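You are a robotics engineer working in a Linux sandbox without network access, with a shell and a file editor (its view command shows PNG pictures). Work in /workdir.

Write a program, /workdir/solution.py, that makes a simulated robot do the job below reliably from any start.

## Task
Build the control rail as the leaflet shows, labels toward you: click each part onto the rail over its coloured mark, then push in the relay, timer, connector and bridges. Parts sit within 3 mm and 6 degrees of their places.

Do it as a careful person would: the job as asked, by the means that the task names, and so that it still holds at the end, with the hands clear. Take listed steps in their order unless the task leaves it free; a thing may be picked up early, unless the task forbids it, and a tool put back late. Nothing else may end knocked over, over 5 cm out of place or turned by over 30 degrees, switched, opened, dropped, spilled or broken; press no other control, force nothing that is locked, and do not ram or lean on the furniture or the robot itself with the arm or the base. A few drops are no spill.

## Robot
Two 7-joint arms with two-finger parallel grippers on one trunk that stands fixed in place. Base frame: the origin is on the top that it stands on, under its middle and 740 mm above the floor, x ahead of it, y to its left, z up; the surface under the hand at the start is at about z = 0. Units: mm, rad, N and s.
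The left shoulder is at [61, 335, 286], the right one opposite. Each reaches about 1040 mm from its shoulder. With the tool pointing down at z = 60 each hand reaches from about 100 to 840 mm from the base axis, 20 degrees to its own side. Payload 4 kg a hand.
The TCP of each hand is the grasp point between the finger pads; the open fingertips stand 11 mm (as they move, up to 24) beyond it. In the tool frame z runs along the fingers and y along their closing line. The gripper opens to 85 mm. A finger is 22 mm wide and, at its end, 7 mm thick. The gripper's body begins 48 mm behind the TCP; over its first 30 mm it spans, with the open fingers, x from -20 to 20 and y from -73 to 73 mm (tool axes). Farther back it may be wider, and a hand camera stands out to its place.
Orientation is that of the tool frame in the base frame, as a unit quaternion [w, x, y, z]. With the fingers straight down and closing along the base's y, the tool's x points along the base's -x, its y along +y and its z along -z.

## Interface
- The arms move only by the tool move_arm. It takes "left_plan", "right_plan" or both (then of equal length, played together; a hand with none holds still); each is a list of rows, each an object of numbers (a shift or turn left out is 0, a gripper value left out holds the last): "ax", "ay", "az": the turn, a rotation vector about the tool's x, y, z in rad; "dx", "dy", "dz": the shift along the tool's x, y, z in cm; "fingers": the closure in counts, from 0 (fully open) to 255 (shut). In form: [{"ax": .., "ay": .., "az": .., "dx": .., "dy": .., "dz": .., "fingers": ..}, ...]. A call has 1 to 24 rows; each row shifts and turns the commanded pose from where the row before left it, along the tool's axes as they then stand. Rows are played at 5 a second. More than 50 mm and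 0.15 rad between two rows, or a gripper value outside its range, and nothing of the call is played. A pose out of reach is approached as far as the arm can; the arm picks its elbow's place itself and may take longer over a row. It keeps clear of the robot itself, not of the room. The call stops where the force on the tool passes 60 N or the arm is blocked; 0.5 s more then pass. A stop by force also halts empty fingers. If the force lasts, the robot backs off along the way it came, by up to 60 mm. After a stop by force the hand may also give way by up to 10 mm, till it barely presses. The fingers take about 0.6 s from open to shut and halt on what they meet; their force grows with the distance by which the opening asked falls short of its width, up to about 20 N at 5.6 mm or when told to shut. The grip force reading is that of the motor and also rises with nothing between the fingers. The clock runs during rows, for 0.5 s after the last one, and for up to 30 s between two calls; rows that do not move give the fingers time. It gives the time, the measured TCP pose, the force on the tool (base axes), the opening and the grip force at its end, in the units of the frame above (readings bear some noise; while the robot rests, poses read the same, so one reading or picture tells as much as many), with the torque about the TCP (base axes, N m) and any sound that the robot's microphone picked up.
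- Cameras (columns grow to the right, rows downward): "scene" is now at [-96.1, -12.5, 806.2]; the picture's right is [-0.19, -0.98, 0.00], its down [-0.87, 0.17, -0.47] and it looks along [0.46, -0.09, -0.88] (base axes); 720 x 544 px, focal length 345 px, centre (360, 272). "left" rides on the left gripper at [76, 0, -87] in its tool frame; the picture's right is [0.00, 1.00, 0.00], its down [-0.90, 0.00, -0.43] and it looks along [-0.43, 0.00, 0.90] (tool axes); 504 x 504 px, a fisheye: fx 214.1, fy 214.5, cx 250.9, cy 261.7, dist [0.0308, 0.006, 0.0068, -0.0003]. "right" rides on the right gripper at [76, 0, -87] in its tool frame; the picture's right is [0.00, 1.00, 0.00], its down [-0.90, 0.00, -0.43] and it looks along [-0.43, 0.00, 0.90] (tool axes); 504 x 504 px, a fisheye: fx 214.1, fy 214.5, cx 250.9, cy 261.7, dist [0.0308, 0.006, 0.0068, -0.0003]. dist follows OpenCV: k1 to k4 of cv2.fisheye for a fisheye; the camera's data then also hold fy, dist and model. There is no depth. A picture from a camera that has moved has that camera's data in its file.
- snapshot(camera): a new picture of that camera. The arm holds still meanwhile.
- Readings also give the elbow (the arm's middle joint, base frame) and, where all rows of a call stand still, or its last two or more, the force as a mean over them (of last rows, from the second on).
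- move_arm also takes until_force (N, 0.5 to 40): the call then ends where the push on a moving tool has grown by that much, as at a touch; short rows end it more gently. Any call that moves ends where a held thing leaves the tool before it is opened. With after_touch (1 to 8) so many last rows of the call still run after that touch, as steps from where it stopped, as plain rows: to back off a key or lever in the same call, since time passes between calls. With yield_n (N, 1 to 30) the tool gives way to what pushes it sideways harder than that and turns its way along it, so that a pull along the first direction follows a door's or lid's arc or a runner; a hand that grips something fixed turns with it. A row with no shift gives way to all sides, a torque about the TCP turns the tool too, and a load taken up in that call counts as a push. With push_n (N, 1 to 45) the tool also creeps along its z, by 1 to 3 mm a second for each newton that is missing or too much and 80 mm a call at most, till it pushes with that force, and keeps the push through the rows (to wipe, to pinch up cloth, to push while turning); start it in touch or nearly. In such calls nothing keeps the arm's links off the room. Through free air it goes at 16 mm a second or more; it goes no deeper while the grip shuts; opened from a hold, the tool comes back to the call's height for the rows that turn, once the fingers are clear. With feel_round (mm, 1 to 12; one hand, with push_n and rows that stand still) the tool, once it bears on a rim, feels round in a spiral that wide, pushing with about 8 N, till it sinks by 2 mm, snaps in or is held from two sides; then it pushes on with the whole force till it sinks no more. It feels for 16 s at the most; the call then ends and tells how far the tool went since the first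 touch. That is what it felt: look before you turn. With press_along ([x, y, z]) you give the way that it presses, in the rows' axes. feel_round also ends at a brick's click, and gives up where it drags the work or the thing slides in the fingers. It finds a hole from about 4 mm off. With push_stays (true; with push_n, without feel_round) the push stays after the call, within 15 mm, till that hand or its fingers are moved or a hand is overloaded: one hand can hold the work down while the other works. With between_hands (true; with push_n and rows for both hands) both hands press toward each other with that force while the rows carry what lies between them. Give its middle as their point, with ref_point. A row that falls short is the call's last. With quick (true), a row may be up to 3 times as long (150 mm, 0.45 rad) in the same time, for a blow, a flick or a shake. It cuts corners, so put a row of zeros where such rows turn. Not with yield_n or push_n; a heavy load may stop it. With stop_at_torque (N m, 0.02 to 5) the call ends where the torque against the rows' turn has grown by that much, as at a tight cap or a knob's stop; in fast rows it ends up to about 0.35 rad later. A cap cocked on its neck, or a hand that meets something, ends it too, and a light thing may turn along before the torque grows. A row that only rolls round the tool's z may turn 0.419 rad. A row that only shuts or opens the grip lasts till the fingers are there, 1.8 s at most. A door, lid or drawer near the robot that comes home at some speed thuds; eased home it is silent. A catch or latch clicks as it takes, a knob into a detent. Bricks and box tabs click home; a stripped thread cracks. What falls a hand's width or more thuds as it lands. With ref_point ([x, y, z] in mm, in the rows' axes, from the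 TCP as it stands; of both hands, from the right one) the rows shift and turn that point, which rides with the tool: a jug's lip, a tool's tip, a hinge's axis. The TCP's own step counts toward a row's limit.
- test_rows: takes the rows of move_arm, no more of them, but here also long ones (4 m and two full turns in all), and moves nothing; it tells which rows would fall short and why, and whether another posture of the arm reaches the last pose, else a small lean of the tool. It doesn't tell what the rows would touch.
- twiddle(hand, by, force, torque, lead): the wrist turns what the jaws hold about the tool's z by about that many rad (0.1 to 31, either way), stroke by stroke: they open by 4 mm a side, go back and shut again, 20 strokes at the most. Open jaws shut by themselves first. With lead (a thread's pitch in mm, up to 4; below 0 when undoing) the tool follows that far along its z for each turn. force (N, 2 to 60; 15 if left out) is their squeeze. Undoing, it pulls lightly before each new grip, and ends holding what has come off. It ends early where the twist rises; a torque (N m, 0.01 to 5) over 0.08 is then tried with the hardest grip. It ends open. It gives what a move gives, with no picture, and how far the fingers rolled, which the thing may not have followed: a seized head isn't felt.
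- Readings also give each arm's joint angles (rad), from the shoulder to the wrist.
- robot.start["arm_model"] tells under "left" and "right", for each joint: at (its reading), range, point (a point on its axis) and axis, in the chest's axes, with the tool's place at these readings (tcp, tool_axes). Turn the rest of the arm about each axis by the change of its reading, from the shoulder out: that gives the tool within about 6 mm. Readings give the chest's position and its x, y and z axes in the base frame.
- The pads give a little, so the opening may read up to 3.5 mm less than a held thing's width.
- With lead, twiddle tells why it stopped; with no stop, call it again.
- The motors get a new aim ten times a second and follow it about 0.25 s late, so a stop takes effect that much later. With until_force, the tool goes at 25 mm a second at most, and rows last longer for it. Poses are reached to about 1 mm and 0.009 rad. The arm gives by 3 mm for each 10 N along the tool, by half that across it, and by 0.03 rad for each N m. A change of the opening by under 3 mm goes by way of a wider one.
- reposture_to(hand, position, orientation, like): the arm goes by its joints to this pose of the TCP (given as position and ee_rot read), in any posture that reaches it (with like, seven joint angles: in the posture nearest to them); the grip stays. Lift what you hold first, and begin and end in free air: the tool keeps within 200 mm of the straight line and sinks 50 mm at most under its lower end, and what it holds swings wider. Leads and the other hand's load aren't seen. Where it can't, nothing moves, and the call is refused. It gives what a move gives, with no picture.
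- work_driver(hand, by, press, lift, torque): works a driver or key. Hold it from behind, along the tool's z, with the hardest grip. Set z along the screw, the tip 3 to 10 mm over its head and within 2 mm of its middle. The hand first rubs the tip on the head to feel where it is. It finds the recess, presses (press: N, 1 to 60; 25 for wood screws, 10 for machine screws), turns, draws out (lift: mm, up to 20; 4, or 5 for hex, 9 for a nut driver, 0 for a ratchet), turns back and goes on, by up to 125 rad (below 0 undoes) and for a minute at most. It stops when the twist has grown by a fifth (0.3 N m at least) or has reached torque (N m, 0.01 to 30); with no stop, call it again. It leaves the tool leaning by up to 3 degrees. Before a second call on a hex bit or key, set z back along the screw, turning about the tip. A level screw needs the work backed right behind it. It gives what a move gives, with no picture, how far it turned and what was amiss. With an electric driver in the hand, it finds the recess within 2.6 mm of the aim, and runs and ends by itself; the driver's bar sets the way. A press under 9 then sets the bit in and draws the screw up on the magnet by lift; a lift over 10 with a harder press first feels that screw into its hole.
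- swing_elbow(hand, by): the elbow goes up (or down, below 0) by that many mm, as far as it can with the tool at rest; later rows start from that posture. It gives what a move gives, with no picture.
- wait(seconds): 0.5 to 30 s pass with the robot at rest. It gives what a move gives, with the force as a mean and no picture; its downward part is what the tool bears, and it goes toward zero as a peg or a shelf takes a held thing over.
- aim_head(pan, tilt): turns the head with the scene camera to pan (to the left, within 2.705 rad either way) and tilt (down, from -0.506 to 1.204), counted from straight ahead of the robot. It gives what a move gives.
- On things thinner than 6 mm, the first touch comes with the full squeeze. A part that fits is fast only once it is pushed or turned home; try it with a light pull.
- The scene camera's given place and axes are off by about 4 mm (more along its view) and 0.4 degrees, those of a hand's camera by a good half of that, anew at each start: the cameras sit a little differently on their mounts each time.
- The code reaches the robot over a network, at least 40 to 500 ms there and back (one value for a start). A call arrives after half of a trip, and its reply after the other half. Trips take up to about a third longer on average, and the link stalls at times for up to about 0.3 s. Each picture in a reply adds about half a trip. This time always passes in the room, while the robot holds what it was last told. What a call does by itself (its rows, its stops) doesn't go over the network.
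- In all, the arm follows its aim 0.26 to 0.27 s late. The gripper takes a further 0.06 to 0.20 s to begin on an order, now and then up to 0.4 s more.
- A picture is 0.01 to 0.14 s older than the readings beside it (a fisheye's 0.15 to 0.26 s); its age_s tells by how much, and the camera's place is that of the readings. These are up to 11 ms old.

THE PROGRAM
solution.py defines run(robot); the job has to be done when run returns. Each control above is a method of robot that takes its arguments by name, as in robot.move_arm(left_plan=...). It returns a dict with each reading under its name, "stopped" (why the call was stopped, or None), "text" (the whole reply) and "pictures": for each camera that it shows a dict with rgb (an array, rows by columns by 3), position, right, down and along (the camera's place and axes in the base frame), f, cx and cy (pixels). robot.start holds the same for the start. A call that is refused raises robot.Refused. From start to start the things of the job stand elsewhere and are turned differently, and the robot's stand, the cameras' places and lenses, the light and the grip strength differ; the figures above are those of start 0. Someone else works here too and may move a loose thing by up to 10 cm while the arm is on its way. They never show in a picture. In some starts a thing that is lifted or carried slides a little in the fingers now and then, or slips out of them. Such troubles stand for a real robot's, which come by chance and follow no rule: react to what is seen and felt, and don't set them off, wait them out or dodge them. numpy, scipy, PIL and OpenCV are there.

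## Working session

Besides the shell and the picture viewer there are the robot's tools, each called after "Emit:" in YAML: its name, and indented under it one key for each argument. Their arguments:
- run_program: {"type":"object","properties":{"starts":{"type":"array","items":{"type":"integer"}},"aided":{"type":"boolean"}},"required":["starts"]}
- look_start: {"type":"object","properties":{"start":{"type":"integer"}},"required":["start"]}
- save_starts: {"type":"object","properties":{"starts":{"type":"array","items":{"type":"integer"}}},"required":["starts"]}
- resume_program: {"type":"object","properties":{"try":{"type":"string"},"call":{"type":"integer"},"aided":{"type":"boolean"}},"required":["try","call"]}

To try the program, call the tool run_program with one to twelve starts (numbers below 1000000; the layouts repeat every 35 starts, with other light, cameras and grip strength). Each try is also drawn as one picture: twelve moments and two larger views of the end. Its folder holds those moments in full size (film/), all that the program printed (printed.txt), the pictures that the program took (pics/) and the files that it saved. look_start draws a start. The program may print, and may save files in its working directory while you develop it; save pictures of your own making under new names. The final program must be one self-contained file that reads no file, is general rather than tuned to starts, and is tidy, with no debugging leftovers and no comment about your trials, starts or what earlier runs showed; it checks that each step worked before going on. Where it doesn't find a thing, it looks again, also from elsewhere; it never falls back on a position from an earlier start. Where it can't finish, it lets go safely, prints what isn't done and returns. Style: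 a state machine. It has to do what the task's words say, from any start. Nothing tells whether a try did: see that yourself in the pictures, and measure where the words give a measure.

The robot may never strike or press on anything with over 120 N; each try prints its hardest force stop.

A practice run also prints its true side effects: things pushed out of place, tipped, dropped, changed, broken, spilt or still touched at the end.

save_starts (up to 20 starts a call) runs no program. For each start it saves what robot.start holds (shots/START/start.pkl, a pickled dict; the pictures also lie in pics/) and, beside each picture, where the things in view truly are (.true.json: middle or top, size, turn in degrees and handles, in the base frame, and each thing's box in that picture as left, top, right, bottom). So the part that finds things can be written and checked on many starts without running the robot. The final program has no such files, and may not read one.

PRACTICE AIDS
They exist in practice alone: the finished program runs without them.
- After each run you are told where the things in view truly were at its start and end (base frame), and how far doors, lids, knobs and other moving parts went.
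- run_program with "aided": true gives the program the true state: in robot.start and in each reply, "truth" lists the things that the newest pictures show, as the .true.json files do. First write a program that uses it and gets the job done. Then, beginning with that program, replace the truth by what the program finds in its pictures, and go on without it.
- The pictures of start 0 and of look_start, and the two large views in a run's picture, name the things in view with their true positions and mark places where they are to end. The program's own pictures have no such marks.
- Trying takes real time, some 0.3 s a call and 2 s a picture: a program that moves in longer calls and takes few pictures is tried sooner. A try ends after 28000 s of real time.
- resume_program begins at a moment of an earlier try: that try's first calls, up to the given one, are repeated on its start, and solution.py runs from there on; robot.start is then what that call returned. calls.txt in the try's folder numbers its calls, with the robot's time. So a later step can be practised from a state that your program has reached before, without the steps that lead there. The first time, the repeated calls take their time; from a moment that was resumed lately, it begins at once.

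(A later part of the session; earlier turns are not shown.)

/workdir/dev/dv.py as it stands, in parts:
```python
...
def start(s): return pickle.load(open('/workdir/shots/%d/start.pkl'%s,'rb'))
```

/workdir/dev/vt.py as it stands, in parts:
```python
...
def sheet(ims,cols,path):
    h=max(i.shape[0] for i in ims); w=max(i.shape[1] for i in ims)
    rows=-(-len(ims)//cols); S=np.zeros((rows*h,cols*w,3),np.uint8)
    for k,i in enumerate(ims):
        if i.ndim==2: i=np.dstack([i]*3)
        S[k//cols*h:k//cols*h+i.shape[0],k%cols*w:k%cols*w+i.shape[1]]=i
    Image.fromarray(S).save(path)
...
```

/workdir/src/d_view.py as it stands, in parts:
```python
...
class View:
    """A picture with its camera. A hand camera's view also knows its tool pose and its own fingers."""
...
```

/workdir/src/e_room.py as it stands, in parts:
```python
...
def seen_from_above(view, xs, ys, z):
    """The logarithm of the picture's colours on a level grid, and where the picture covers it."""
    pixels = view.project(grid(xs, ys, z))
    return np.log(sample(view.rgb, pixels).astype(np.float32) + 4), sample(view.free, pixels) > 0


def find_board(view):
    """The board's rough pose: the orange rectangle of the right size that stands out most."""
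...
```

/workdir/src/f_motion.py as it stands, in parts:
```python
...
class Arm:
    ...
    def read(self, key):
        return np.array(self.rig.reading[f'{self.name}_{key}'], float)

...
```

```bash
cd /workdir; cat src/c_gripper.py src/d_view.py src/e_room.py
```

```text
# ------------------------------------------------------------------------------------- gripper

PAD_WIDTH = 22.
CAMERA = np.array([76., 0., -87.])


def tip_reach(gap):
    """How far the fingertips stand beyond the TCP at an opening."""
    return math.sqrt(57.3 ** 2 - (gap / 2 - 5.3) ** 2) - 32.7


def closure(gap):
    return int(np.clip((85.2 - gap) / .334, 0, 255))


def finger_links(gap):
    """One finger's links as (spheres' centres, radius), in the tool frame."""
    y, tip = gap / 2, tip_reach(gap)
    knuckle, root = np.array([y + 7.5, tip - 44.5]), np.array([13.2, -77.5])
    elbow = np.array([y + 25.5, tip - 51])
    swing = math.atan2(*(knuckle - root)[::-1]) - .87
    crank = np.array([30.6, -83.5]) + 31.7 * np.array([math.cos(swing - .12), math.sin(swing - .12)])

    def link(a, b, xs, n):
        return np.array([(x, *p) for x in xs for p in np.linspace(a, b, n)])

    pad = [(x, y + dy, tip - dz) for dy in (0, 7.5) for dz in (0, 4, 9, 15, 22, 30, 38)
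           for x in np.linspace(-11, 11, 7 if dz == 0 else 3)]
    return [(np.array(pad), 0.), (link((y + 9.5, tip - 10), (y + 9.5, tip - 28), (-3.5, 3.5), 4), 4.),
            (link((y + 10, tip - 32), elbow, (-6.5, 6.5), 4), 7.), (link(knuckle, root, (-12, 0, 12), 7), 7.5),
            (link(elbow, crank, (-7, 7), 5), 8.)]


PALM = [(np.array([(x, y, -86.) for x in (-18, 18) for y in (-24, 0, 24)]), 20.),
        (np.array([(x, y, -68.) for x in (-31, 31) for y in (-17, 0, 17)]), 7.), (np.array([(0, 0, -118.)]), 42.)]
CAMERA_HOUSING = [(np.array([(78, 0, -103.), (56, 0, -122.)]), 24.),
                  (np.array([(58, y, -158.) for y in (-26, 0, 26)]), 23.)]


def hand_pieces(gap):
    links = finger_links(gap)
    return links + [(p * (1, -1, 1), r) for p, r in links] + PALM


def hand_balls(gap):
    """The gripper with its camera, in the tool frame."""
    pieces = hand_pieces(gap) + CAMERA_HOUSING
    return Balls(np.concatenate([p for p, _ in pieces]), np.concatenate([[r] * len(p) for p, r in pieces]))


# ------------------------------------------------------------------------------------ pictures

def sample(image, pixels):
    """The image's values at sub-pixel places; 0 outside of it."""
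    flat = np.asarray(pixels, np.float32).reshape(-1, 2)
    spare = -len(flat) % 256
    table = np.concatenate([flat, np.zeros((spare + 256 * (len(flat) == 0), 2), np.float32)]).reshape(-1, 256, 2)
    values = cv2.remap(image, table, None, cv2.INTER_LINEAR).reshape((-1,) + image.shape[2:])
    return values[:len(flat)].reshape(np.shape(pixels)[:-1] + image.shape[2:])


class View:
    """A picture with its camera. A hand camera's view also knows its tool pose and its own fingers."""

    def __init__(self, picture, mount=np.eye(4), tool=None, gap=85., bodies=()):
        self.rgb = np.ascontiguousarray(picture['rgb'], np.uint8)
        axes = np.array([picture[k] for k in ('right', 'down', 'along')], float).T
        self.given = pose(picture['position'], Rotation.from_matrix(axes).as_matrix())
        self.pose = self.given @ mount
        self.focal = np.array([picture['f'], picture.get('fy', picture['f'])], float)
        self.centre = np.array([picture['cx'], picture['cy']], float)
        self.lens = picture['dist'] if picture.get('model') == 'fisheye' else None
        self.tool, self.gap, self.bodies = tool, gap, list(bodies)
        self.free = np.zeros(self.rgb.shape[:2], np.uint8)
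        self.free[4:-4, 4:-4] = 1
        if tool is not None:
            self._mask_hand()

    def _mask_hand(self):
        rows, columns = np.indices(self.free.shape)
        self.free[np.hypot(columns - self.centre[0], rows - self.centre[1]) > .48 * len(self.free)] = 0
        directions = unit(np.array([d for d in itertools.product((-1., 0., 1.), repeat=3) if any(d)]))
        for centres, radius in hand_pieces(self.gap):
            skin = (centres[:, None] + directions * (radius + 1.2)).reshape(-1, 3)
            hull = cv2.convexHull(self.project(placed(self.tool, skin)).round().astype(np.int32))
            cv2.fillConvexPoly(self.free, hull, 0)

    @property
    def eye(self):
        return self.pose[:3, 3]

    def project(self, points, T=None):
        p = local(self.pose if T is None else T, points)
        if self.lens is None:
            return p[..., :2] / np.maximum(p[..., 2:], 1e-3) * self.focal + self.centre
        r = length(p[..., :2]) + 1e-9
        angle = np.arctan2(r, p[..., 2])
        k, a2 = self.lens, angle * angle
        scale = angle * (1 + a2 * (k[0] + a2 * (k[1] + a2 * (k[2] + a2 * k[3])))) / r
        return p[..., :2] * scale[..., None] * self.focal + self.centre

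    def shows(self, points, blockers=()):
        """Which points are in the picture and not hidden."""
        seen = sample(self.free, self.project(points)) > 0
        for body in itertools.chain(self.bodies, blockers):
            if seen.any():
                seen[seen] = ~body.hides(self.eye, points[seen])
        return seen

    def edges_of(self, shape, T, blockers=()):
        """The shape's edge samples that can be seen: their numbers, pixels and normals in the picture."""
        index = np.flatnonzero(~shape.hides(local(T, self.eye), shape.points, -.12))
        index = index[self.shows(placed(T, shape.points[index]), blockers)]
        points = placed(T, shape.points[index])
        pixels = self.project(points)
        along = self.project(points + shape.tangents[index] @ T[:3, :3].T) - pixels
        keep = length(along) * length(points - self.eye) > .25 * self.focal[0]
        return index[keep], pixels[keep], unit(along[keep])[:, ::-1] * (1, -1)

    def gradients(self, points, pixels, normals):
        """How far each point's image moves along its normal when the point moves 1 mm in x, y and z."""
        return ((self.project(points[:, None] + .1 * np.eye(3)) - pixels[:, None]) * normals[:, None]).sum(2) * 10

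    def steps(self, pixels, normals, reach):
        """Colour steps along each normal: their offsets in pixels and their strengths, 0 to 1."""
        offsets = np.arange(-reach - 1.5, reach + 1.6, .5)
        line = pixels[:, None] + normals[:, None] * offsets[:, None]
        aside = (normals[:, ::-1] * (1, -1))[:, None]
        image = self.rgb.astype(np.float32)
        profile = sum(sample(image, line + s * aside) for s in (-1, 0, 1)) / 3
        slope = length(profile[:, 3:] - profile[:, :-3])
        level = length(profile[:, 4:-1] + profile[:, 1:-4]) / 2 + 50
        offsets = (offsets[3:] + offsets[:-3]) / 2
        before, here, after = slope[:, :-2], slope[:, 1:-1], slope[:, 2:]
        peak = (here > before) & (here >= after)
        shift = np.where(peak, .25 * (before - after) / np.minimum(before - 2 * here + after, -1e-6), 0)
        strength = np.maximum(here / level - .012, 0)
        return offsets[1:-1] + shift, peak * strength / (strength + .035)


ON_PLANE = np.eye(6)[[0, 1, 5]]
ANY_WAY = np.eye(6)


def solve(J, offsets, strengths, span, stiffness):
    """The step that moves the edge samples (by J, in pixels) onto colour steps, and their support."""
    step = np.zeros(J.shape[1])
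    for spread in np.geomspace(span / 2, max(.55, span / 5), 7):
        weights = strengths ** 2 * np.exp(-.5 * ((offsets - (J @ step)[:, None]) / spread) ** 2)
        total = weights.sum(1)
        weighted = J.T * (total / (total + .12))
        step = np.linalg.solve(weighted @ J + stiffness * np.eye(len(step)),
                               weighted @ ((weights * offsets).sum(1) / (total + 1e-9)))
    near = np.exp(-.5 * ((offsets - (J @ step)[:, None]) / .7) ** 2)
    return step, float((strengths * near).max(1).sum() / (len(J) + 10))


def fit(shape, T, views, blockers=(), freedom=ON_PLANE, reach=(5, 2.5), stiffness=.02):
    """Moves a shape until its edges lie on the pictures' edges. Gives the pose and its support, 0 to 1.

    The rows of freedom are the allowed shifts and turns about the shape's middle, in base axes."""
    support = 0.
    for span in reach:
        middle = placed(T, shape.middle)
        slopes, offsets, strengths = [], [], []
        for view in views:
            index, pixels, normals = view.edges_of(shape, T, blockers)
            points = placed(T, shape.points[index])
            shift = view.gradients(points, pixels, normals)
            slopes.append(np.c_[shift, np.radians(np.cross(points - middle, shift))] @ freedom.T)
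            for store, found in zip((offsets, strengths), view.steps(pixels, normals, span)):
                store.append(found)
        if sum(map(len, slopes)) < 12:
            return T, 0.
        step, support = solve(*map(np.concatenate, (slopes, offsets, strengths)), span, stiffness)
        T = pose(middle) @ nudge(step @ freedom) @ pose(-middle) @ T
    return T, support


# ---------------------------------------------------------------------------- finding the room

def seen_from_above(view, xs, ys, z):
    """The logarithm of the picture's colours on a level grid, and where the picture covers it."""
    pixels = view.project(grid(xs, ys, z))
    return np.log(sample(view.rgb, pixels).astype(np.float32) + 4), sample(view.free, pixels) > 0


def find_board(view):
    """The board's rough pose: the orange rectangle of the right size that stands out most."""
    xs, ys = np.arange(-50, 650, 3.), np.arange(-600, 600, 3.)
    colours, _ = seen_from_above(view, xs, ys, BOARD_TOP)
    orange = (colours[..., 0] - colours[..., 1] > .4) & (colours[..., 1] - colours[..., 2] > .4)
    rim = np.zeros((121, 121), np.float32)
    rim[36:85, 6:115], rim[40:81, 10:111], rim[47:74, 21:100] = -.5, 1, -.2
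    best = (0, None)
    for yaw in range(-30, 31, 2):
        kernel = cv2.warpAffine(rim, cv2.getRotationMatrix2D((60, 60), yaw, 1), rim.shape)
        response = cv2.filter2D(orange.astype(np.float32), -1, kernel) / (rim > 0).sum()
        i, j = np.unravel_index(response.argmax(), response.shape)
        best = max(best, (response[i, j], pose((xs[i], ys[j], 0), rot('z', yaw - 90))), key=lambda b: b[0])
    return best[1] @ pose(-BOARD.middle * (1, 1, 0)) if best[0] > .3 else None


def find_table(view, board):
    """The table's limits in x and y. Its grey is cooler than all that surrounds it."""
    x, y = board[:2, 3]
    xs, ys = np.arange(-450, 1050, 3.), np.arange(y - 900, y + 900, 3.)
    colours, covered = seen_from_above(view, xs, ys, 0)
    warmth = np.where(covered, cv2.GaussianBlur(colours[..., 0] - colours[..., 2], (0, 0), 1.2), np.nan)
    warmth -= np.nanmedian(warmth[abs(xs - x + 150) < 250][:, abs(ys - y) < 450])

    def border(image, places, sign, allowed):
        outer, inner = (image[6:], image[:-6])[::sign]
        rise = np.nan_to_num(np.clip(outer - inner, -.1, .1) * np.clip(2 - inner / .07, 0, 1)).mean(1)
        return places[3:-3][np.where(allowed[3:-3], np.convolve(rise, np.ones(5), 'same'), -1).argmax()]

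    across, along = warmth[:, abs(ys - y) < 600], warmth[abs(xs - x) < 400].T
    return np.array([(border(across, xs, -1, xs < -40), border(across, xs, 1, xs > x + 250)),
                     (border(along, ys, -1, ys < y - 450), border(along, ys, 1, ys > y + 450))])


def find_leaflet(view, board, table):
    """The leaflet's pose, from its bright lower edge behind the board."""
    places = np.arange(board[0, 3] + 70, table[0, 1] - 60, 3.)
    along = np.arange(table[1, 0] + 50, table[1, 1] - 50, 5.)
    best = (-1, None)
    for yaw in np.arange(-15, 15.1, 1):
        points = grid(places, along)
        points[..., 0] -= math.tan(math.radians(yaw)) * (points[..., 1] - board[1, 3])
        bright = np.log(sample(view.rgb, view.project(points)).mean(-1).astype(np.float32) + 4)
        rise = np.clip(np.maximum(bright[4:-1], bright[5:]) - bright[:-5], 0, .5) - .15
        response = cv2.blur(rise, (84, 1), borderType=cv2.BORDER_CONSTANT)
        i, j = np.unravel_index(response.argmax(), response.shape)
        best = max(best, (response[i, j], pose(points[i + 2, j], rot('z', yaw - 90) @ rot('x', -32))), key=lambda b: b[0])
    return best[1]


def find_trays(view, board):
    """The poses of the two dark trays."""
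    xs, ys = np.arange(-100, 700, 4.), np.arange(board[1, 3] - 620, board[1, 3] + 620, 4.)
    colours, _ = seen_from_above(view, xs, ys, TRAY_TOP)
    bright = colours.mean(-1)
    dark = np.clip((np.median(bright) - bright - .15) / .2, 0, 1).astype(np.float32)
    dark *= colours[..., 0] - colours[..., 2] < np.median(colours[..., 0] - colours[..., 2]) + .1
    response = 1.6 * cv2.blur(dark, (52, 54)) - .75 * cv2.blur(dark, (60, 62))
    trays = []
    for _ in range(2):
        i, j = np.unravel_index(response.argmax(), response.shape)
        trays.append(pose((xs[i], ys[j], 0), board[:3, :3]))
        response[:, abs(ys - ys[j]) < 220] = -1
    return trays


def room_bodies(table, leaflet):
    """The walls behind and beside the table, and the leaflet with its stand."""
    (x0, x1), (y0, y1) = table
    walls = Shape([box((x1 - 5, x1 + 300), (y0 - 300, y1 + 600), -100, 2000),
                   box((x0 - 600, x1), (y0 - 300, y0 + 5), -100, 2000)], step=0)
    return [Thing(walls), Thing(Shape([box(426, (-2, 150), -80, 305)], step=0), leaflet)]


def calibrate(views, board):
    """Finds how a hand's camera sits on its mount, from views of the board. Gives that and the board's pose."""
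    mount = np.eye(4)
    for span in (9, 6, 4, 2.5, 2):
        slopes, offsets, strengths = [], [], []
        for view in views:
            view.pose = view.given @ mount
            index, pixels, normals = view.edges_of(BOARD, board)
            points = placed(board, BOARD.points[index])
            shift = view.gradients(points, pixels, normals)
            R = view.pose[:3, :3]
            slopes.append(np.c_[-shift @ R, -np.radians(np.cross(points - view.eye, shift)) @ R,
                                shift[:, :2], np.radians(np.cross(points - board[:3, 3], shift))[:, 2]])
            for store, found in zip((offsets, strengths), view.steps(pixels, normals, span)):
                store.append(found)
        step, support = solve(*map(np.concatenate, (slopes, offsets, strengths)), span, np.repeat([.3, 3, .01], 3))
        mount = mount @ nudge(step[:6])
        board = pose(board[:3, 3] + (*step[6:8], 0), rot('z', step[8]) @ board[:3, :3])
    return mount, board, support
```

```bash
cd /workdir; cat src/f_motion.py; cat dev/sv1.py dev/dv.py dev/fake.py
```

```text
# -------------------------------------------------------------------------------------- motion

UPPER_ARM, FOREARM, HAND = 420.8, 314.4, 309.5
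CRUISE = 98.    # no part of a travelling hand or its load goes lower
WRIST_TO_TOOL = np.diag([-1., -1., 1.])


class Setback(Exception):
    """A step did not go as planned."""


def chain_of_balls(a, b, radius, step=25.):
    return Balls(np.linspace(a, b, 1 + math.ceil(np.linalg.norm(np.subtract(b, a)) / step)), radius)


MAST = [Thing(Shape([box((-130, 80), 58, 40, 112)], step=0)),
        Balls([(0, 0, z) for z in (0, 15, 30)], 53.), chain_of_balls((-15, 0, 110), (-150, 0, 760), 32.),
        Balls([(-115, 0, 810)], 95.)]


def gap_to(centres, radii, obstacles, enough):
    """Least distance between a set of spheres and the obstacles, capped at enough."""
    middle = (centres.min(0) + centres.max(0)) / 2
    extent = (length(centres - middle) + radii).max()
    least = enough
    for obstacle in obstacles:
        if obstacle.distance(middle[None])[0] - extent < least:
            least = min(least, float((obstacle.distance(centres) - radii).min()))
    return least


def zyz(M):
    return np.stack([np.arctan2(M[:, 1, 2], M[:, 0, 2]), np.arccos(np.clip(M[:, 2, 2], -1, 1)),
                     np.arctan2(M[:, 2, 1], -M[:, 2, 0])], 1)


class Arm:
    """One arm's readings, kinematics and body."""

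    def __init__(self, rig, name):
        self.rig, self.name = rig, name
        left = name == 'left'
        self.shoulder = np.array([60., 330. if left else -330., 285.7])
        self.signs = np.array([-1, 1, 1, 1, 1, 1, 1] if left else [1, 1, -1, 1, -1, 1, -1])
        self.limits = np.array(rig.robot.start['arm_model'][name]['range'])
        self.column = chain_of_balls(self.shoulder * (1, 1, 0), self.shoulder, 51., 18.)
        self.mount = np.eye(4)    # how the camera sits off its given place
        self.load = None          # the held part, with its pose in the tool frame

    def read(self, key):
        return np.array(self.rig.reading[f'{self.name}_{key}'], float)

    @property
    def tool(self):
        return pose(self.read('position'), Rotation.from_quat(np.roll(self.read('ee_rot'), -1)).as_matrix())

    @property
    def joints(self):
        return self.read('joint angles')

    @property
    def gap(self):
        return float(np.clip(self.read('finger_gap'), 0, 85))

    def links(self, joints):
        """Elbows, wrists and tool poses for rows of joint angles."""
        a = np.degrees(np.atleast_2d(joints) * self.signs).T
        upper = rot('z', a[0]) @ rot('y', a[1]) @ rot('z', a[2])
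        fore = upper @ rot('y', a[3])
        T = np.tile(np.eye(4), (len(upper), 1, 1))
        T[:, :3, :3] = fore @ rot('z', a[4]) @ rot('y', a[5]) @ rot('z', a[6]) @ WRIST_TO_TOOL
        elbow = self.shoulder + UPPER_ARM * upper[:, :, 2]
        wrist = elbow + FOREARM * fore[:, :, 2]
        T[:, :3, 3] = wrist + HAND * T[:, :3, 2]
        return elbow, wrist, T

    def postures(self, T):
        """All joint angles that put the tool at T, and how awkward each of them is."""
        wrist = T[:3, 3] - HAND * T[:3, 2]
        span = float(length(wrist - self.shoulder))
        if not 240 < span < 722:
            return np.zeros((0, 7)), np.zeros(0)
        axis = (wrist - self.shoulder) / span
        along = (UPPER_ARM ** 2 - FOREARM ** 2 + span ** 2) / (2 * span)
        top = unit(UP - axis * axis[2])
        swing = np.radians(np.arange(-72., 73, 4) + 1e-3)[:, None]
        elbow = self.shoulder + along * axis + math.sqrt(UPPER_ARM ** 2 - along ** 2) * (
            top * np.cos(swing) + np.cross(axis, top) * np.sin(swing))
        upper, fore = unit(elbow - self.shoulder), unit(wrist - elbow)
        hinge = unit(np.cross(upper, fore))
        first = zyz(np.stack([np.cross(hinge, upper), hinge, upper], 2))
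        last = zyz(np.stack([np.cross(hinge, fore), hinge, fore], 1) @ T[:3, :3] @ WRIST_TO_TOOL)
        bend = np.arccos((upper * fore).sum(1))[:, None]
        both = [[angles, angles * (1, -1, 1) + (np.pi, 0, np.pi)] for angles in (first, last)]
        q = np.concatenate([np.hstack([a, bend, b]) for a, b in itertools.product(*both)]) * self.signs
        q = (q + np.pi) % (2 * np.pi) - np.pi
        room = np.minimum(q - self.limits[:, 0], self.limits[:, 1] - q).min(1)
        cost = (np.tile(abs(swing[:, 0]), 4) + .5 * abs(q[:, 2]) + .25 * q[:, 4] ** 2 + 5 * np.maximum(0, .35 - room)
                + 3 * np.maximum(0, .35 - abs(q[:, 5])) + np.maximum(0, abs(q[:, 0]) - 1.8))
        keep = room > .07
        return q[keep], cost[keep]

    def follow(self, joints, T):
        """The posture that reaches a near pose T from the given one, or None."""
        q, _ = self.postures(T)
        change = abs(q - joints).max(1, initial=0)
        return q[change.argmin()] if len(q) and change.min() < .9 else None

    def limb(self, joints):
        """Spheres round the links down to the gripper, for rows of joint angles."""
        elbow, wrist, T = self.links(joints)
        chains = [np.linspace(self.shoulder + 0 * elbow, elbow, 10)[1:], np.linspace(elbow, wrist, 9)[1:],
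                  np.linspace(wrist, T[:, :3, 3] - 150 * T[:, :3, 2], 6)[1:]]
        return np.concatenate(chains).transpose(1, 0, 2), np.repeat([56., 52., 47.], [9, 8, 5]), T

    def body(self, joints=None):
        """The whole arm above its column, roughly, as an obstacle."""
        centres, radii, T = self.limb(self.joints if joints is None else joints)
        hand = placed(T[0], [(0, 35, -55), (0, -35, -55), (0, 0, -5), (0, 0, -105), (68, 0, -110), (55, 0, -155)])
        return Balls(np.concatenate([centres[0], hand]), np.r_[radii, 44, 44, 54, 48, 32, 48])

    def hand(self, gap=None):
        """The gripper and its load as spheres in the tool frame."""
        balls = hand_balls(self.gap if gap is None else gap)
        if self.load is None:
            return balls
        corners = self.load.corners
        return Balls(np.concatenate([balls.centres, corners]), np.r_[balls.radii, np.full(len(corners), 2.)])

    def clearance(self, joints, hand, obstacles, floor=None, enough=40.):
        """Least distance from the obstacles, and from the level floor, over rows of joint angles."""
        limbs, radii, tools = self.limb(joints)
        hands = hand.centres @ tools[:, :3, :3].transpose(0, 2, 1) + tools[:, None, :3, 3]
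        least = enough if floor is None else min(enough, float((hands[..., 2] - hand.radii).min() - floor))
        least = gap_to(limbs.reshape(-1, 3), np.tile(radii, len(limbs)), obstacles, least)
        least = gap_to(limbs[:, -7:].reshape(-1, 3), np.tile(radii[-7:], len(limbs)), [self.column], least)
        for i in range(0, len(hands), 4):
            some = hands[i:i + 4]
            least = gap_to(some.reshape(-1, 3), np.tile(hand.radii, len(some)), [self.column] + obstacles, least)
        return least


def sweep(a, b):
    return np.linspace(a, b, 2 + int(abs(b - a).max() / .07))


class Rig:
    """The robot's two arms, moved clear of each other and of the room."""

    def __init__(self, robot):
        self.robot, self.reading = robot, robot.start
        self.arms = [Arm(self, 'left'), Arm(self, 'right')]
        self.room = []    # walls and other tall things

    def other(self, arm):
        return self.arms[arm is self.arms[0]]

    def fixtures(self, arm):
        return self.room + MAST + [self.other(arm).column]

    def call(self, control, **arguments):
        try:
            self.reading = getattr(self.robot, control)(**arguments)
        except self.robot.Refused as refusal:
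            raise Setback(f'{control} was refused: {refusal}')
        return self.reading

    def look(self, arm):
        picture = self.robot.snapshot(camera=arm.name)['pictures'][arm.name]
        bodies = MAST + [a.column for a in self.arms] + [self.other(arm).body()]
        view = View(picture, arm.mount, arm.tool, arm.gap, bodies)
        view.arm = arm
        return view

    def best_posture(self, arm, T, hand, margin=10., near=None):
        """A good posture for the pose T that is clear of the fixtures, and its cost; or None."""
        q, cost = arm.postures(T)
        fixtures = self.fixtures(arm)
        if not len(q) or gap_to(placed(T, hand.centres), hand.radii, fixtures + [arm.column], margin) < margin:
            return None
        cost = cost + .12 * abs(q - (arm.joints if near is None else near)).max(1)
        for i in np.argsort(cost)[[0, *range(1, min(len(q), 36), 3)]]:
            centres, radii, _ = arm.limb(q[i])
            if gap_to(centres[0], radii, fixtures, margin + 8) >= margin + 8:
                return q[i], cost[i]
        return None

    def route(self, arm, goal, obstacles):
        """Postures that lead to the goal along straight lines in the joints, or None."""
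        start, hand = arm.joints, arm.hand()
        floor = CRUISE - 15
        need = min([15.] + [arm.clearance(q, hand, obstacles, floor) - 3 for q in (start, goal)])
        stops = [start, goal]
        for t, (q2, q4) in itertools.product((0, .5, 1), ((.45, 1.55), (.05, 1.95), (-.2, 1.8))):
            blend = start + t * (goal - start)
            stops.append(np.array([blend[0] * (1 - .3 * (abs(blend[0]) > 1.6)), q2, 0, q4, 0, np.pi - q2 - q4, blend[6]]))
        stops += [q - (0, lift, 0, lift / 3, 0, -lift, 0) for q in (start, goal) for lift in (.12, .3)]
        random = np.random.default_rng(0)
        stops += [start + random.random() * (goal - start) + random.normal((0, -.2, 0, 0, 0, 0, 0), .35) for _ in range(16)]
        stops = stops[:2] + [q for q in np.clip(stops[2:], arm.limits[:, 0] + .1, arm.limits[:, 1] - .1)]
        known = {}

        def passable(leg):
            if leg not in known:
                path = sweep(stops[leg[0]], stops[leg[1]])
                known[leg] = all(arm.clearance(q, hand, obstacles, floor, need) >= need for q in (path[-1], path[::4], path))
            return known[leg]

        duration = abs(np.array(stops)[:, None] - np.array(stops)).max(2) + .5
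        ways = [(0, *via, 1) for n in range(3) for via in itertools.permutations(range(2, len(stops)), n)]
        for way in sorted(ways, key=lambda w: sum(duration[leg] for leg in zip(w, w[1:]))):
            legs = list(zip(way, way[1:]))
            if all(passable(leg) for leg in [legs[0], legs[-1]] + legs):
                return [stops[i] for i in way]
        return None

    def make_way(self, arm, postures):
        """Folds the other arm away if it stands near any of these postures."""
        other = self.other(arm)

        def distance(joints):
            return gap_to(*swept, [other.body(joints)], 200.)

        bodies = [arm.body(q) for q in postures]
        swept = np.concatenate([b.centres for b in bodies]), np.concatenate([b.radii for b in bodies])
        if distance(other.joints) > 45:
            return
        roll, turn = other.joints[6], other.joints[0]
        parks = [np.array([q1, q2, 0, q4, 0, np.pi - q2 - q4, roll])
                 for q1 in np.arange(-2.8, 2.9, .4) for q2, q4 in ((-.2, 2.05), (.15, 1.75))]
        obstacles = self.fixtures(other)
        parks = [q for q in parks if other.clearance(q, other.hand(), obstacles) > 20]
        for park in sorted(parks, key=lambda q: 2 * abs(q[0] - turn) + abs(q[0]) - min(distance(q), 130) / 12)[:6]:
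            way = distance(park) > 20 and self.route(other, park, obstacles + [arm.body()])
            if way:
                return self.run_route(other, way)

    def run_route(self, arm, way, T=None):
        for a, b in zip(way, way[1:]):
            path = arm.links(sweep(a, b))[2][:, :3, 3]
            stray = length(path - np.linspace(path[0], path[-1], len(path))).max()
            sag = min(path[0, 2], path[-1, 2]) - path[:, 2].min()
            pieces = 1 + int(math.sqrt(max(stray / 130, sag / 25)))
            for i, q in enumerate(np.linspace(a, b, pieces + 1)[1:], 1):
                target = T if T is not None and b is way[-1] and i == pieces else arm.links(q)[2][0]
                reply = self.call('reposture_to', hand=arm.name, position=target[:3, 3].tolist(), like=q.tolist(),
                                  orientation=np.roll(Rotation.from_matrix(target[:3, :3]).as_quat(), 1).tolist())
                if reply['stopped']:
                    raise Setback(f'the {arm.name} arm was stopped: {reply["stopped"]}')

    def travel(self, arm, T, joints=None, then=(), beside=False):
        """Takes the tool to T through free air. then are postures that will follow; with beside,
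        the other arm stays where it is."""
        if joints is None:
            found = self.best_posture(arm, T, arm.hand())
            if not found:
                raise Setback(f'the {arm.name} arm cannot reach {T[:3, 3].round()}')
            joints = found[0]
        fixtures = self.fixtures(arm)
        if not beside:
            way = self.route(arm, joints, fixtures) or [arm.joints, joints]
            self.make_way(arm, [q for a, b in zip(way, way[1:]) for q in sweep(a, b)[::2]] + [joints, *then])
        way = self.route(arm, joints, fixtures + [self.other(arm).body()])
        if not way:
            raise Setback(f'the {arm.name} arm finds no way to {T[:3, 3].round()}')
        self.run_route(arm, way, T)

    def shift(self, arm, move, turn=np.zeros(3), step=30., rest=0, gap=None, **options):
        """Moves the tool in a straight line by a shift and a rotation vector (rad), both in base axes."""
        R = arm.tool[:3, :3]
        n = max(1, math.ceil(length(np.asarray(move, float)) / step), math.ceil(length(turn) / .12))
        twist = R.T @ turn / n
        rows = []
        for _ in range(n):
            rows.append(dict(zip(('dx', 'dy', 'dz', 'ax', 'ay', 'az'), np.r_[R.T @ move / n / 10, twist].tolist())))
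            R = R @ Rotation.from_rotvec(twist).as_matrix()
        if gap is not None:
            rows[0]['fingers'] = closure(gap)
        rows += [{'dz': 0.}] * rest
        for i in range(0, len(rows), 24):
            reply = self.call('move_arm', **{f'{arm.name}_plan': rows[i:i + 24]}, **options)
            if reply['stopped']:
                break
        return reply

    def glide(self, arm, T, gain=1., **options):
        """Moves the tool in a straight line toward T. Tells whether nothing stopped it."""
        now = arm.tool
        turn = Rotation.from_matrix(T[:3, :3] @ now[:3, :3].T).as_rotvec()
        reply = self.shift(arm, gain * (T[:3, 3] - now[:3, 3]), gain * turn, **options)
        return not reply['stopped'] and 'out of reach' not in reply['text']

    def grip(self, arm, gap):
        return self.call('move_arm', **{f'{arm.name}_plan': [{'fingers': closure(gap)}]})

    def rest(self, arm):
        """Lets the arm come to rest, as it has to for a picture."""
        return self.shift(arm, np.zeros(3))

import pickle, os, time
def save(v,name):
    pickle.dump(dict(rgb=v.rgb,given=v.given,pose=v.pose,focal=v.focal,centre=v.centre,lens=v.lens,tool=v.tool,gap=v.gap,arm=v.arm.name,other=v.bodies[-1].centres,other_r=v.bodies[-1].radii,truth=TRUTH[0]),open(name+'.pkl','wb'))
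TRUTH=[None]
def viewpoints(rig, sample_view, cells, seen, wanted=2, height=195., least=4):
    """Tool poses from which the cells are seen often enough, chosen greedily."""
    seen = seen.copy()
    camera = inv(sample_view.tool) @ sample_view.given
    blockers = rig.room[1:] + MAST + [arm.column for arm in rig.arms]
    options = []
    lo, hi = cells.min(0), cells.max(0)
    for eye in grid(np.arange(lo[0] - 40, hi[0] + 90, 90), np.arange(lo[1] - 40, hi[1] + 90, 90), height - CAMERA[2]).reshape(-1, 3):
        near = np.flatnonzero(length(cells - eye) < 1.4 * eye[2])
        for body in blockers:
            near = near[~body.hides(eye, cells[near])]
        for arm, turn in itertools.product(rig.arms, (90, 180, 270)):
            yaw = heading(eye - arm.shoulder) + turn
            T = facing_down(eye, yaw) @ pose(-CAMERA)
            if len(near) and 200 < length((T[:3, 3] - arm.shoulder)[:2]) < 680:
                covered = near[sample(sample_view.free, sample_view.project(cells[near], T @ camera)) > 0]
                options.append((arm, T, covered, (1 if turn == 180 else .85) * (1 if eye[1] * arm.shoulder[1] > 0 else .85)))
    chosen = []
    while options:
        gains = [weight * np.maximum(wanted - seen[covered], 0).sum() for _, _, covered, weight in options]
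        if max(gains) < least:
            break
        arm, T, covered, _ = options.pop(int(np.argmax(gains)))
        if rig.best_posture(arm, T, hand_balls(85), 25):
            seen[covered] += 1
            chosen.append((arm, T))
            options = [o for o in options if length((o[1] @ camera - T @ camera)[:3, 3]) > 50]
    return chosen, seen
def run(robot):
    rig=Rig(robot); t0=time.process_time()
    snap=robot.snapshot
    class Rb:
        def __getattr__(s,k): return getattr(robot,k)
        def snapshot(s,**k):
            r=snap(**k); TRUTH[0]=r.get('truth'); return r
    rig.robot=Rb()
    v=View(robot.start['pictures']['scene']); B,_=fit(BOARD,find_board(v),[v]); tb=find_table(v,B); L=find_leaflet(v,B,tb); tr=find_trays(v,B)
    rig.room=room_bodies(tb,L); views=[]; out=dict(table=tb,leaflet=L,trays=tr)
    def go(arm,T):
        t=rig.reading['time']
        try: rig.travel(arm,T); rig.rest(arm)
        except Setback as e: print('SETBACK',e); return
        v=rig.look(arm); views.append(v); print(arm.name,T[:3,3].round(),'dt %.1f'%(rig.reading['time']-t),(arm.tool-T)[:3,3].round(1),arm.joints.round(2),file=log); return v
    log=open('log.txt','w')
    cells=grid(np.arange(-90,tb[0,1]-30,35),np.arange(tb[1,0]+60,tb[1,1]-30,35),15).reshape(-1,3)
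    cells=cells[length(cells-B[:3,3])<600]
    for b in rig.room+MAST+[a.column for a in rig.arms]: cells=cells[b.distance(cells)>5]
    plan=None
    for arm in rig.arms:
        vs=[]; az=heading(B[:3,3]-arm.shoulder)
        for turn in sorted((90,180,270),reverse=bool(arm.joints[6]*arm.signs[6]<0)):
            v=go(arm,facing_down(B[:3,3]+[0,0,112],az+turn)@pose([-45,0,0]))
            if v: vs.append(v)
        arm.mount,B,s=calibrate(vs,B); print(arm.name,'mount',arm.mount[:3,3].round(2),'%.2f'%angle_of(arm.mount),B[:2,3].round(2),'%.2f %.2f'%(heading(B[:3,1]),s))
        if plan is None:
            plan,seen=viewpoints(rig,vs[0],cells,np.zeros(len(cells))); print(len(plan),'views; seen',np.bincount(np.minimum(seen,3).astype(int)))
        mine=[T for a,T in plan if a is arm]
        while mine:
            c=[abs(rig.best_posture(arm,T,hand_balls(85))[0]-arm.joints).max() for T in mine]; go(arm,mine.pop(int(np.argmin(c))))
        out['mount_'+arm.name]=arm.mount
    out['board']=B; pickle.dump(out,open('room.pkl','wb'))
    for i,v in enumerate(views): v.pose=v.given@v.arm.mount; TRUTH[0]=v.truth; save(v,'v%02d'%i)
    print('time',rig.reading['time'],'cpu',time.process_time()-t0)
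_look=Rig.look
def look(s,arm):
    v=_look(s,arm); v.truth=TRUTH[0]; return v
Rig.look=look
import sys,glob,pickle,json,os,time
import numpy as np
np.set_printoptions(precision=2,suppress=True,linewidth=170)
sys.path.insert(0,'/workdir/dev')
import vt
from vt import sheet,gain
for f in sorted(glob.glob('/workdir/src/[a-y]_*.py')): exec(compile(open(f).read(),f,'exec'),globals())
def oldview(p,mount=np.eye(4)):
    c=vt.pk(p if p[0]=='/' else '/workdir/runs/'+p); v=View(c,mount,pose(c['tcp'],c['R']),c['gap']); v.c=c; return v
def crop(v,P,w,n=420,g=1.5):
    k=n/w; o=v.project(np.array(P,float))-w/2; M=np.float32([[k,0,-o[0]*k],[0,k,-o[1]*k]])
    im=cv2.warpAffine(v.rgb,M,(n,n),flags=cv2.INTER_CUBIC); fr=cv2.warpAffine(v.free*255,M,(n,n))>127
    im=(255*np.clip(im/255.*g,0,1)**.8).astype(np.uint8); im[~fr,2]=np.minimum(im[~fr,2].astype(int)+50,255)
    return im,(lambda uv:(uv-o)*k)
def over(v,things,P=None,w=None,n=420,g=1.5,blockers=(),text=None,flip=True):
    if not isinstance(things,list): things=[things]
    if P is None: P=things[0].middle
    if w is None: w=2.5*things[0].shape.radius*v.focal[0]/length(P-v.eye)
    im,f=crop(v,P,w,n,g)
    for k,t in enumerate(things):
        i,px,nn=v.edges_of(t.shape,t.pose,list(blockers)+[o for o in things if o is not t])
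        for p in f(px): cv2.circle(im,tuple(int(x*16) for x in p),14,[(255,0,255),(0,255,255),(0,255,0)][k%3],-1,cv2.LINE_AA,4)
    if flip and v.lens is not None: im=np.ascontiguousarray(im[::-1,::-1])
    if text: cv2.putText(im,text,(3,14),0,.45,(255,255,0),1,cv2.LINE_AA)
    return im
def truths(s):
    T={}
    for c in ['scene','left','right']:
        for t in json.load(open(f'/workdir/shots/{s%35}/pics/000_{c}.true.json'))['things']: T[(t['name'],tuple(t['centre']))]=t
    return list(T.values())
def start(s): return pickle.load(open('/workdir/shots/%d/start.pkl'%s,'rb'))
class FakeRobot:
    """kinematics-only stand-in, to test the planners offline"""
    class Refused(Exception): pass
    def __init__(s,n):
        s.start=start(n); s.r={k:v for k,v in s.start.items() if k!='pictures'}; s.n=0
    def reposture_to(s,hand,position,orientation,like):
        s.r=dict(s.r); s.r['time']+=abs(np.array(like)-s.r[hand+'_joint angles']).max()/.33+1
        s.r[hand+'_position']=position; s.r[hand+'_ee_rot']=orientation; s.r[hand+'_joint angles']=like; return s.r
    def move_arm(s,**k): s.r=dict(s.r); s.r['time']+=.7; return s.r
    def snapshot(s,camera):
        p=dict(s.start['pictures'][camera]); q=lambda r:pose(r[camera+'_position'],Rotation.from_quat(np.roll(r[camera+'_ee_rot'],-1)).as_matrix())
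        D=q(s.r)@inv(q(s.start)); p['position']=placed(D,p['position'])
        for k in('right','down','along'): p[k]=D[:3,:3]@p[k]
        return {'pictures':{camera:p}}
```

View /workdir/start0/pics/000_scene.png

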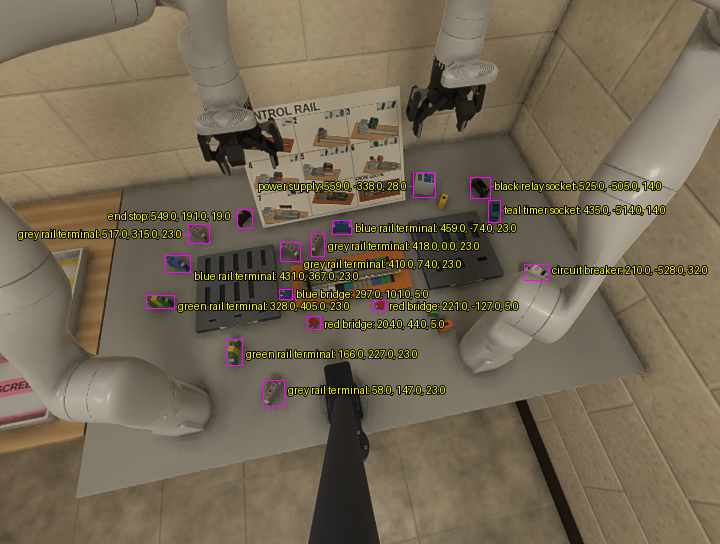

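```bash
cd /workdir; cat dev/room0.py dev/vt.py; ls runs runs/* | head -60; cat shots/0/pics/000_scene.true.json | head -c 1500
```

```text
from vt import *
import pickle
def truths(s):
    T={}
    for c in ['scene','left','right']:
        for t in json.load(open(f'/workdir/shots/{s}/pics/000_{c}.true.json'))['things']: T[(t['name'],tuple(t['centre']))]=t
    return list(T.values())
def samp(c,P,im):
    m=proj(c,P).astype(np.float32); sh=m.shape[:-1]; m=m.reshape(-1,sh[-1],2)
    return cv2.remap(im,m[...,0],m[...,1],cv2.INTER_LINEAR,borderValue=(np.nan,)*4).reshape(sh+im.shape[2:])
def room(c):
    im=np.log(cv2.GaussianBlur(c['rgb'].astype(np.float32),(0,0),.8)+4)
    g=np.stack(np.meshgrid(np.arange(-50,450,10.),np.arange(-250,400,10.),[0]),-1).reshape(50,-1,3)
    t=np.nanmedian(samp(c,g,im).reshape(-1,3),0); im=im-t
    Y=np.clip((im[...,0]-im[...,2])/.18,0,1); Y[im[...,0]-im[...,2]>.55]=0
    def line(Y,n0,ds,ts,angs,box=None):
        best=[]
        for a in angs:
            n=np.array([np.cos(a+n0),np.sin(a+n0),0]); u=np.array([-n[1],n[0],0])
            S=samp(c,ds[:,None,None]*n+ts[None,:,None]*u,Y); D=np.nan_to_num((S[6:]+S[5:-1]+S[4:-2]-S[:-6]-S[1:-5]-S[2:-4])/3)
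            if box: D=cv2.blur(D,(box,1),borderType=cv2.BORDER_CONSTANT); i,j=np.unravel_index(D.argmax(),D.shape); best.append((D[i,j],np.degrees(a),ds[i+3],ts[j]))
            else: i=D.mean(1).argmax(); best.append((D.mean(1)[i],np.degrees(a),ds[i+3]))
        return max(best)
    A=np.radians(np.arange(-15,15.1,1))
    r=line(Y,-np.pi/2,np.arange(400,1000,4.),np.arange(-150,700,10.),A)
    b=line(Y,0,np.arange(520,950,4.),np.arange(-800,700,10.),A)
    B=np.clip(im.mean(2)/.3,0,1)*np.clip((im[...,0]-im[...,2])/.06,0,1)
    l=line(B,0,np.arange(330,b[2]-60,3.),np.arange(-600,600,10.),A,42)
    return r,b,l
if __name__=='__main__':
  ims=[]
  for s in range(35):
    c=load('/workdir/shots/%d/pics/000_scene'%s); r,b,l=room(c)
    P=np.array([t['centre'] for t in truths(s)]); 
    nr=np.array([np.cos(np.radians(r[1]-90)),np.sin(np.radians(r[1]-90)),0]); nb=np.array([np.cos(np.radians(b[1])),np.sin(np.radians(b[1])),0])
    im=top(c,300,0,11,700,1000,2).astype(int); m=(im[...,0]>1.5*im[...,1])&(im[...,1]>1.5*im[...,2])
    n,L,st,_=cv2.connectedComponentsWithStats(cv2.dilate(m.astype(np.uint8),np.ones((3,3)))); k=1+st[1:,4].argmax(); v,u=np.nonzero((L==k)&m); R=cv2.minAreaRect(np.c_[300+500-2*v-1,350-2*u-1].astype(np.float32))
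    print(s,'R %.2f %d %d  B %.2f %d %d  L %.2f %d %d %d'%(r+b+l),' parts to R %d B %d'%(r[2]-(P@nr).max(),b[2]-(P@nb).max()),' board %d %d  %d %d  %.0f'%(R[0]+R[1]+((R[2]+45)%90-45,)))
import json,numpy as np,cv2,glob,os
from PIL import Image
def load(path):
    path=path.replace('.png','').replace('.json','')
    c=json.load(open(path+'.json'))
    c={k:(np.array(v,float) if isinstance(v,list) else v) for k,v in c.items()}
    c['rgb']=np.array(Image.open(path+'.png').convert('RGB')); return c
def proj(c,P):
    d=np.asarray(P,float)-c['position']
    x,y,z=d@c['right'],d@c['down'],d@c['along']
    if c.get('model')=='fisheye':
        r=np.hypot(x,y)+1e-9; th=np.arctan2(r,z); k=c['dist']; t2=th*th
        s=th*(1+t2*(k[0]+t2*(k[1]+t2*(k[2]+t2*k[3]))))/r
        return np.stack([c['f']*x*s+c['cx'],c['fy']*y*s+c['cy']],-1)
    return np.stack([c['f']*x/z+c['cx'],c['f']*y/z+c['cy']],-1)
def ray(c,uv):
    uv=np.asarray(uv,float)
    x=(uv[...,0]-c['cx'])/c['f']; y=(uv[...,1]-c['cy'])/c.get('fy',c['f'])
    if c.get('model')=='fisheye':
        td=np.hypot(x,y)+1e-9; th=td.copy(); k=c['dist']
        for _ in range(10):
            t2=th*th; th=td/(1+t2*(k[0]+t2*(k[1]+t2*(k[2]+t2*k[3]))))
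        x,y,z=x/td*np.sin(th),y/td*np.sin(th),np.cos(th)
    else: z=np.ones_like(x)
    d=x[...,None]*c['right']+y[...,None]*c['down']+z[...,None]*c['along']
    return d/np.linalg.norm(d,axis=-1,keepdims=True)
def onz(c,uv,z=0):
    d=ray(c,uv); return c['position']+d*((z-c['position'][2])/d[...,2])[...,None]
def plane(c,o,u,v,w,h,res):
    a,b=np.meshgrid((np.arange(int(w/res))+.5)*res-w/2,(np.arange(int(h/res))+.5)*res-h/2)
    P=np.array(o,float)+a[...,None]*np.array(u,float)+b[...,None]*np.array(v,float)
    m=proj(c,P).astype(np.float32)
    return cv2.remap(c['rgb'],m[...,0],m[...,1],cv2.INTER_CUBIC)
def top(c,x,y,z,w,h,res): return plane(c,[x,y,z],[0,-1,0],[-1,0,0],w,h,res)
def persp(c,target,fov,n=700):
    d=np.array(target,float)-c['position']; d/=np.linalg.norm(d)
    r=-c['right']; r=r-d*(r@d); r/=np.linalg.norm(r); dn=np.cross(d,r)
    w=2*np.tan(np.radians(fov/2))*100
    return plane(c,c['position']+100*d,r,dn,w,w,w/n*0.99999)
def sheet(ims,cols,path):
    h=max(i.shape[0] for i in ims); w=max(i.shape[1] for i in ims)
    rows=-(-len(ims)//cols); S=np.zeros((rows*h,cols*w,3),np.uint8)
    for k,i in enumerate(ims):
        if i.ndim==2: i=np.dstack([i]*3)
        S[k//cols*h:k//cols*h+i.shape[0],k%cols*w:k%cols*w+i.shape[1]]=i
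    Image.fromarray(S).save(path)
def gain(im,g=1.5): return np.clip(im.astype(float)*g,0,255).astype(np.uint8)
import pickle
def pk(p): return pickle.load(open(p if p.endswith('.pkl') else p+'.pkl','rb'))
def upr(c,target,fov,n=500):
    d=np.array(target,float)-c['position']; d/=np.linalg.norm(d)
    r=np.cross(d,[0,0,1.]); r/=np.linalg.norm(r); dn=np.cross(d,r)
    w=2*np.tan(np.radians(fov/2))*100
    return plane(c,c['position']+100*d,r,dn,w,w,w/n*0.99999)
runs:
003_start2
004_start0
005_start0
006_start0
007_start0
007_start35
008_start0
008_start140
008_start175
008_start35
008_start70

runs/003_start2:
pics

runs/004_start0:
calls.txt
film.png
printed.txt
solution.py

runs/005_start0:
cal_left0.pkl
cal_left1.pkl
cal_left2.pkl
cal_left3.pkl
cal_left4.pkl
cal_left5.pkl
cal_left6.pkl
cal_left7.pkl
cal_left8.pkl
cal_right0.pkl
cal_right1.pkl
cal_right2.pkl
cal_right3.pkl
cal_right4.pkl
cal_right5.pkl
cal_right6.pkl
cal_right7.pkl
cal_right8.pkl
calls.txt
calnw_left1.pkl
calnw_left3.pkl
calnw_right1.pkl
calnw_right3.pkl
film.png
leaf0.pkl
leaf1.pkl
leaf2.pkl
leaf3.pkl
leaf4.pkl
leaf5.pkl
leaf6.pkl
leaf7.pkl
leaf8.pkl
printed.txt
solution.py

runs/006_start0:
{"time_s": 0.0, "things": [{"name": "red bridge", "centre": [204.0, 44.0, 5.0], "size": [23.0, 9.0, 27.0], "yaw": 40.0, "tilt": 90, "foot_top_z": [0.0, 9.0], "box": [307, 316, 320, 329]}, {"name": "red bridge", "centre": [221.0, -127.0, 5.0], "size": [23.0, 9.0, 27.0], "yaw": -22.0, "tilt": 90, "foot_top_z": [0.0, 9.0], "box": [373, 300, 385, 310]}, {"name": "blue bridge", "centre": [297.0, 101.0, 5.0], "size": [23.0, 9.0, 27.0], "yaw": -19.0, "tilt": 90, "foot_top_z": [0.0, 9.0], "box": [279, 289, 292, 299]}, {"name": "power supply", "centre": [559.0, -338.0, 28.0], "size": [40.0, 56.0, 56.0], "yaw": 161.0, "tilt":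 0, "foot_top_z": [0.0, 56.0], "box": [413, 172, 435, 197]}, {"name": "circuit breaker", "centre": [210.0, -528.0, 32.0], "size": [18.0, 56.0, 63.0], "yaw": -61.0, "tilt": 0, "foot_top_z": [0.0, 63.0], "box": [524, 264, 548, 280]}, {"name": "black relay socket", "centre": [525.0, -505.0, 14.0], "size": [22.0, 56.0, 28.0], "yaw": 105.0, "tilt": 0, "foot_top_z": [0.0, 28.0], "box": [470, 177, 490, 198]}, {"name": "teal timer socket", "centre": [435.0, -514.0, 14.0], "size": [22.0, 56.0, 28.0], "yaw": 66.0, "tilt": 0, "foot_top_z": [0.0, 28.0], "box": [488, 200, 500, 222]}, {"name": "grey rail terminal", "centre": [410.0, 74.0, 23.0], "size": [12.0, 52.0, 46.0], "yaw": -44.0, "tilt": 0, "foot_top_z": [0.0, 46.0], "box": [280, 242, 300, 261]}, {"name": "grey rail terminal", "centre": [418.0, 0.0, 23.0], "size": [12.0, 52.0, 46.0], "yaw": 57.0, "tilt": 0, "foot_top_z": 
```

```bash
cd /workdir; cat > /tmp/t1.py <<'E'
exec(open('/workdir/dev/dv.py').read())
ims=[]
for s in [2,5,6,11,16,22,31,32]:
    v=View(start(s)['pictures']['scene']); B,_=fit(BOARD,find_board(v),[v]); x,y=B[:2,3]
    xs, ys = np.arange(-450, 1050, 3.), np.arange(y - 900, y + 900, 3.)
    colours, covered = seen_from_above(view:=v, xs, ys, 0)
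    warmth = np.where(covered, cv2.GaussianBlur(colours[..., 0] - colours[..., 2], (0, 0), 1.2), np.nan)
    warmth -= np.nanmedian(warmth[abs(xs - x + 150) < 250][:, abs(ys - y) < 450])
    im=np.clip(np.nan_to_num(warmth)*500+100,0,255).astype(np.uint8)[::-1,::-1]
    ims.append(im[:420,50:550])
sheet(ims,3,'/workdir/v/a.png')
E
python3 /tmp/t1.py
```

```text
(no output)
```

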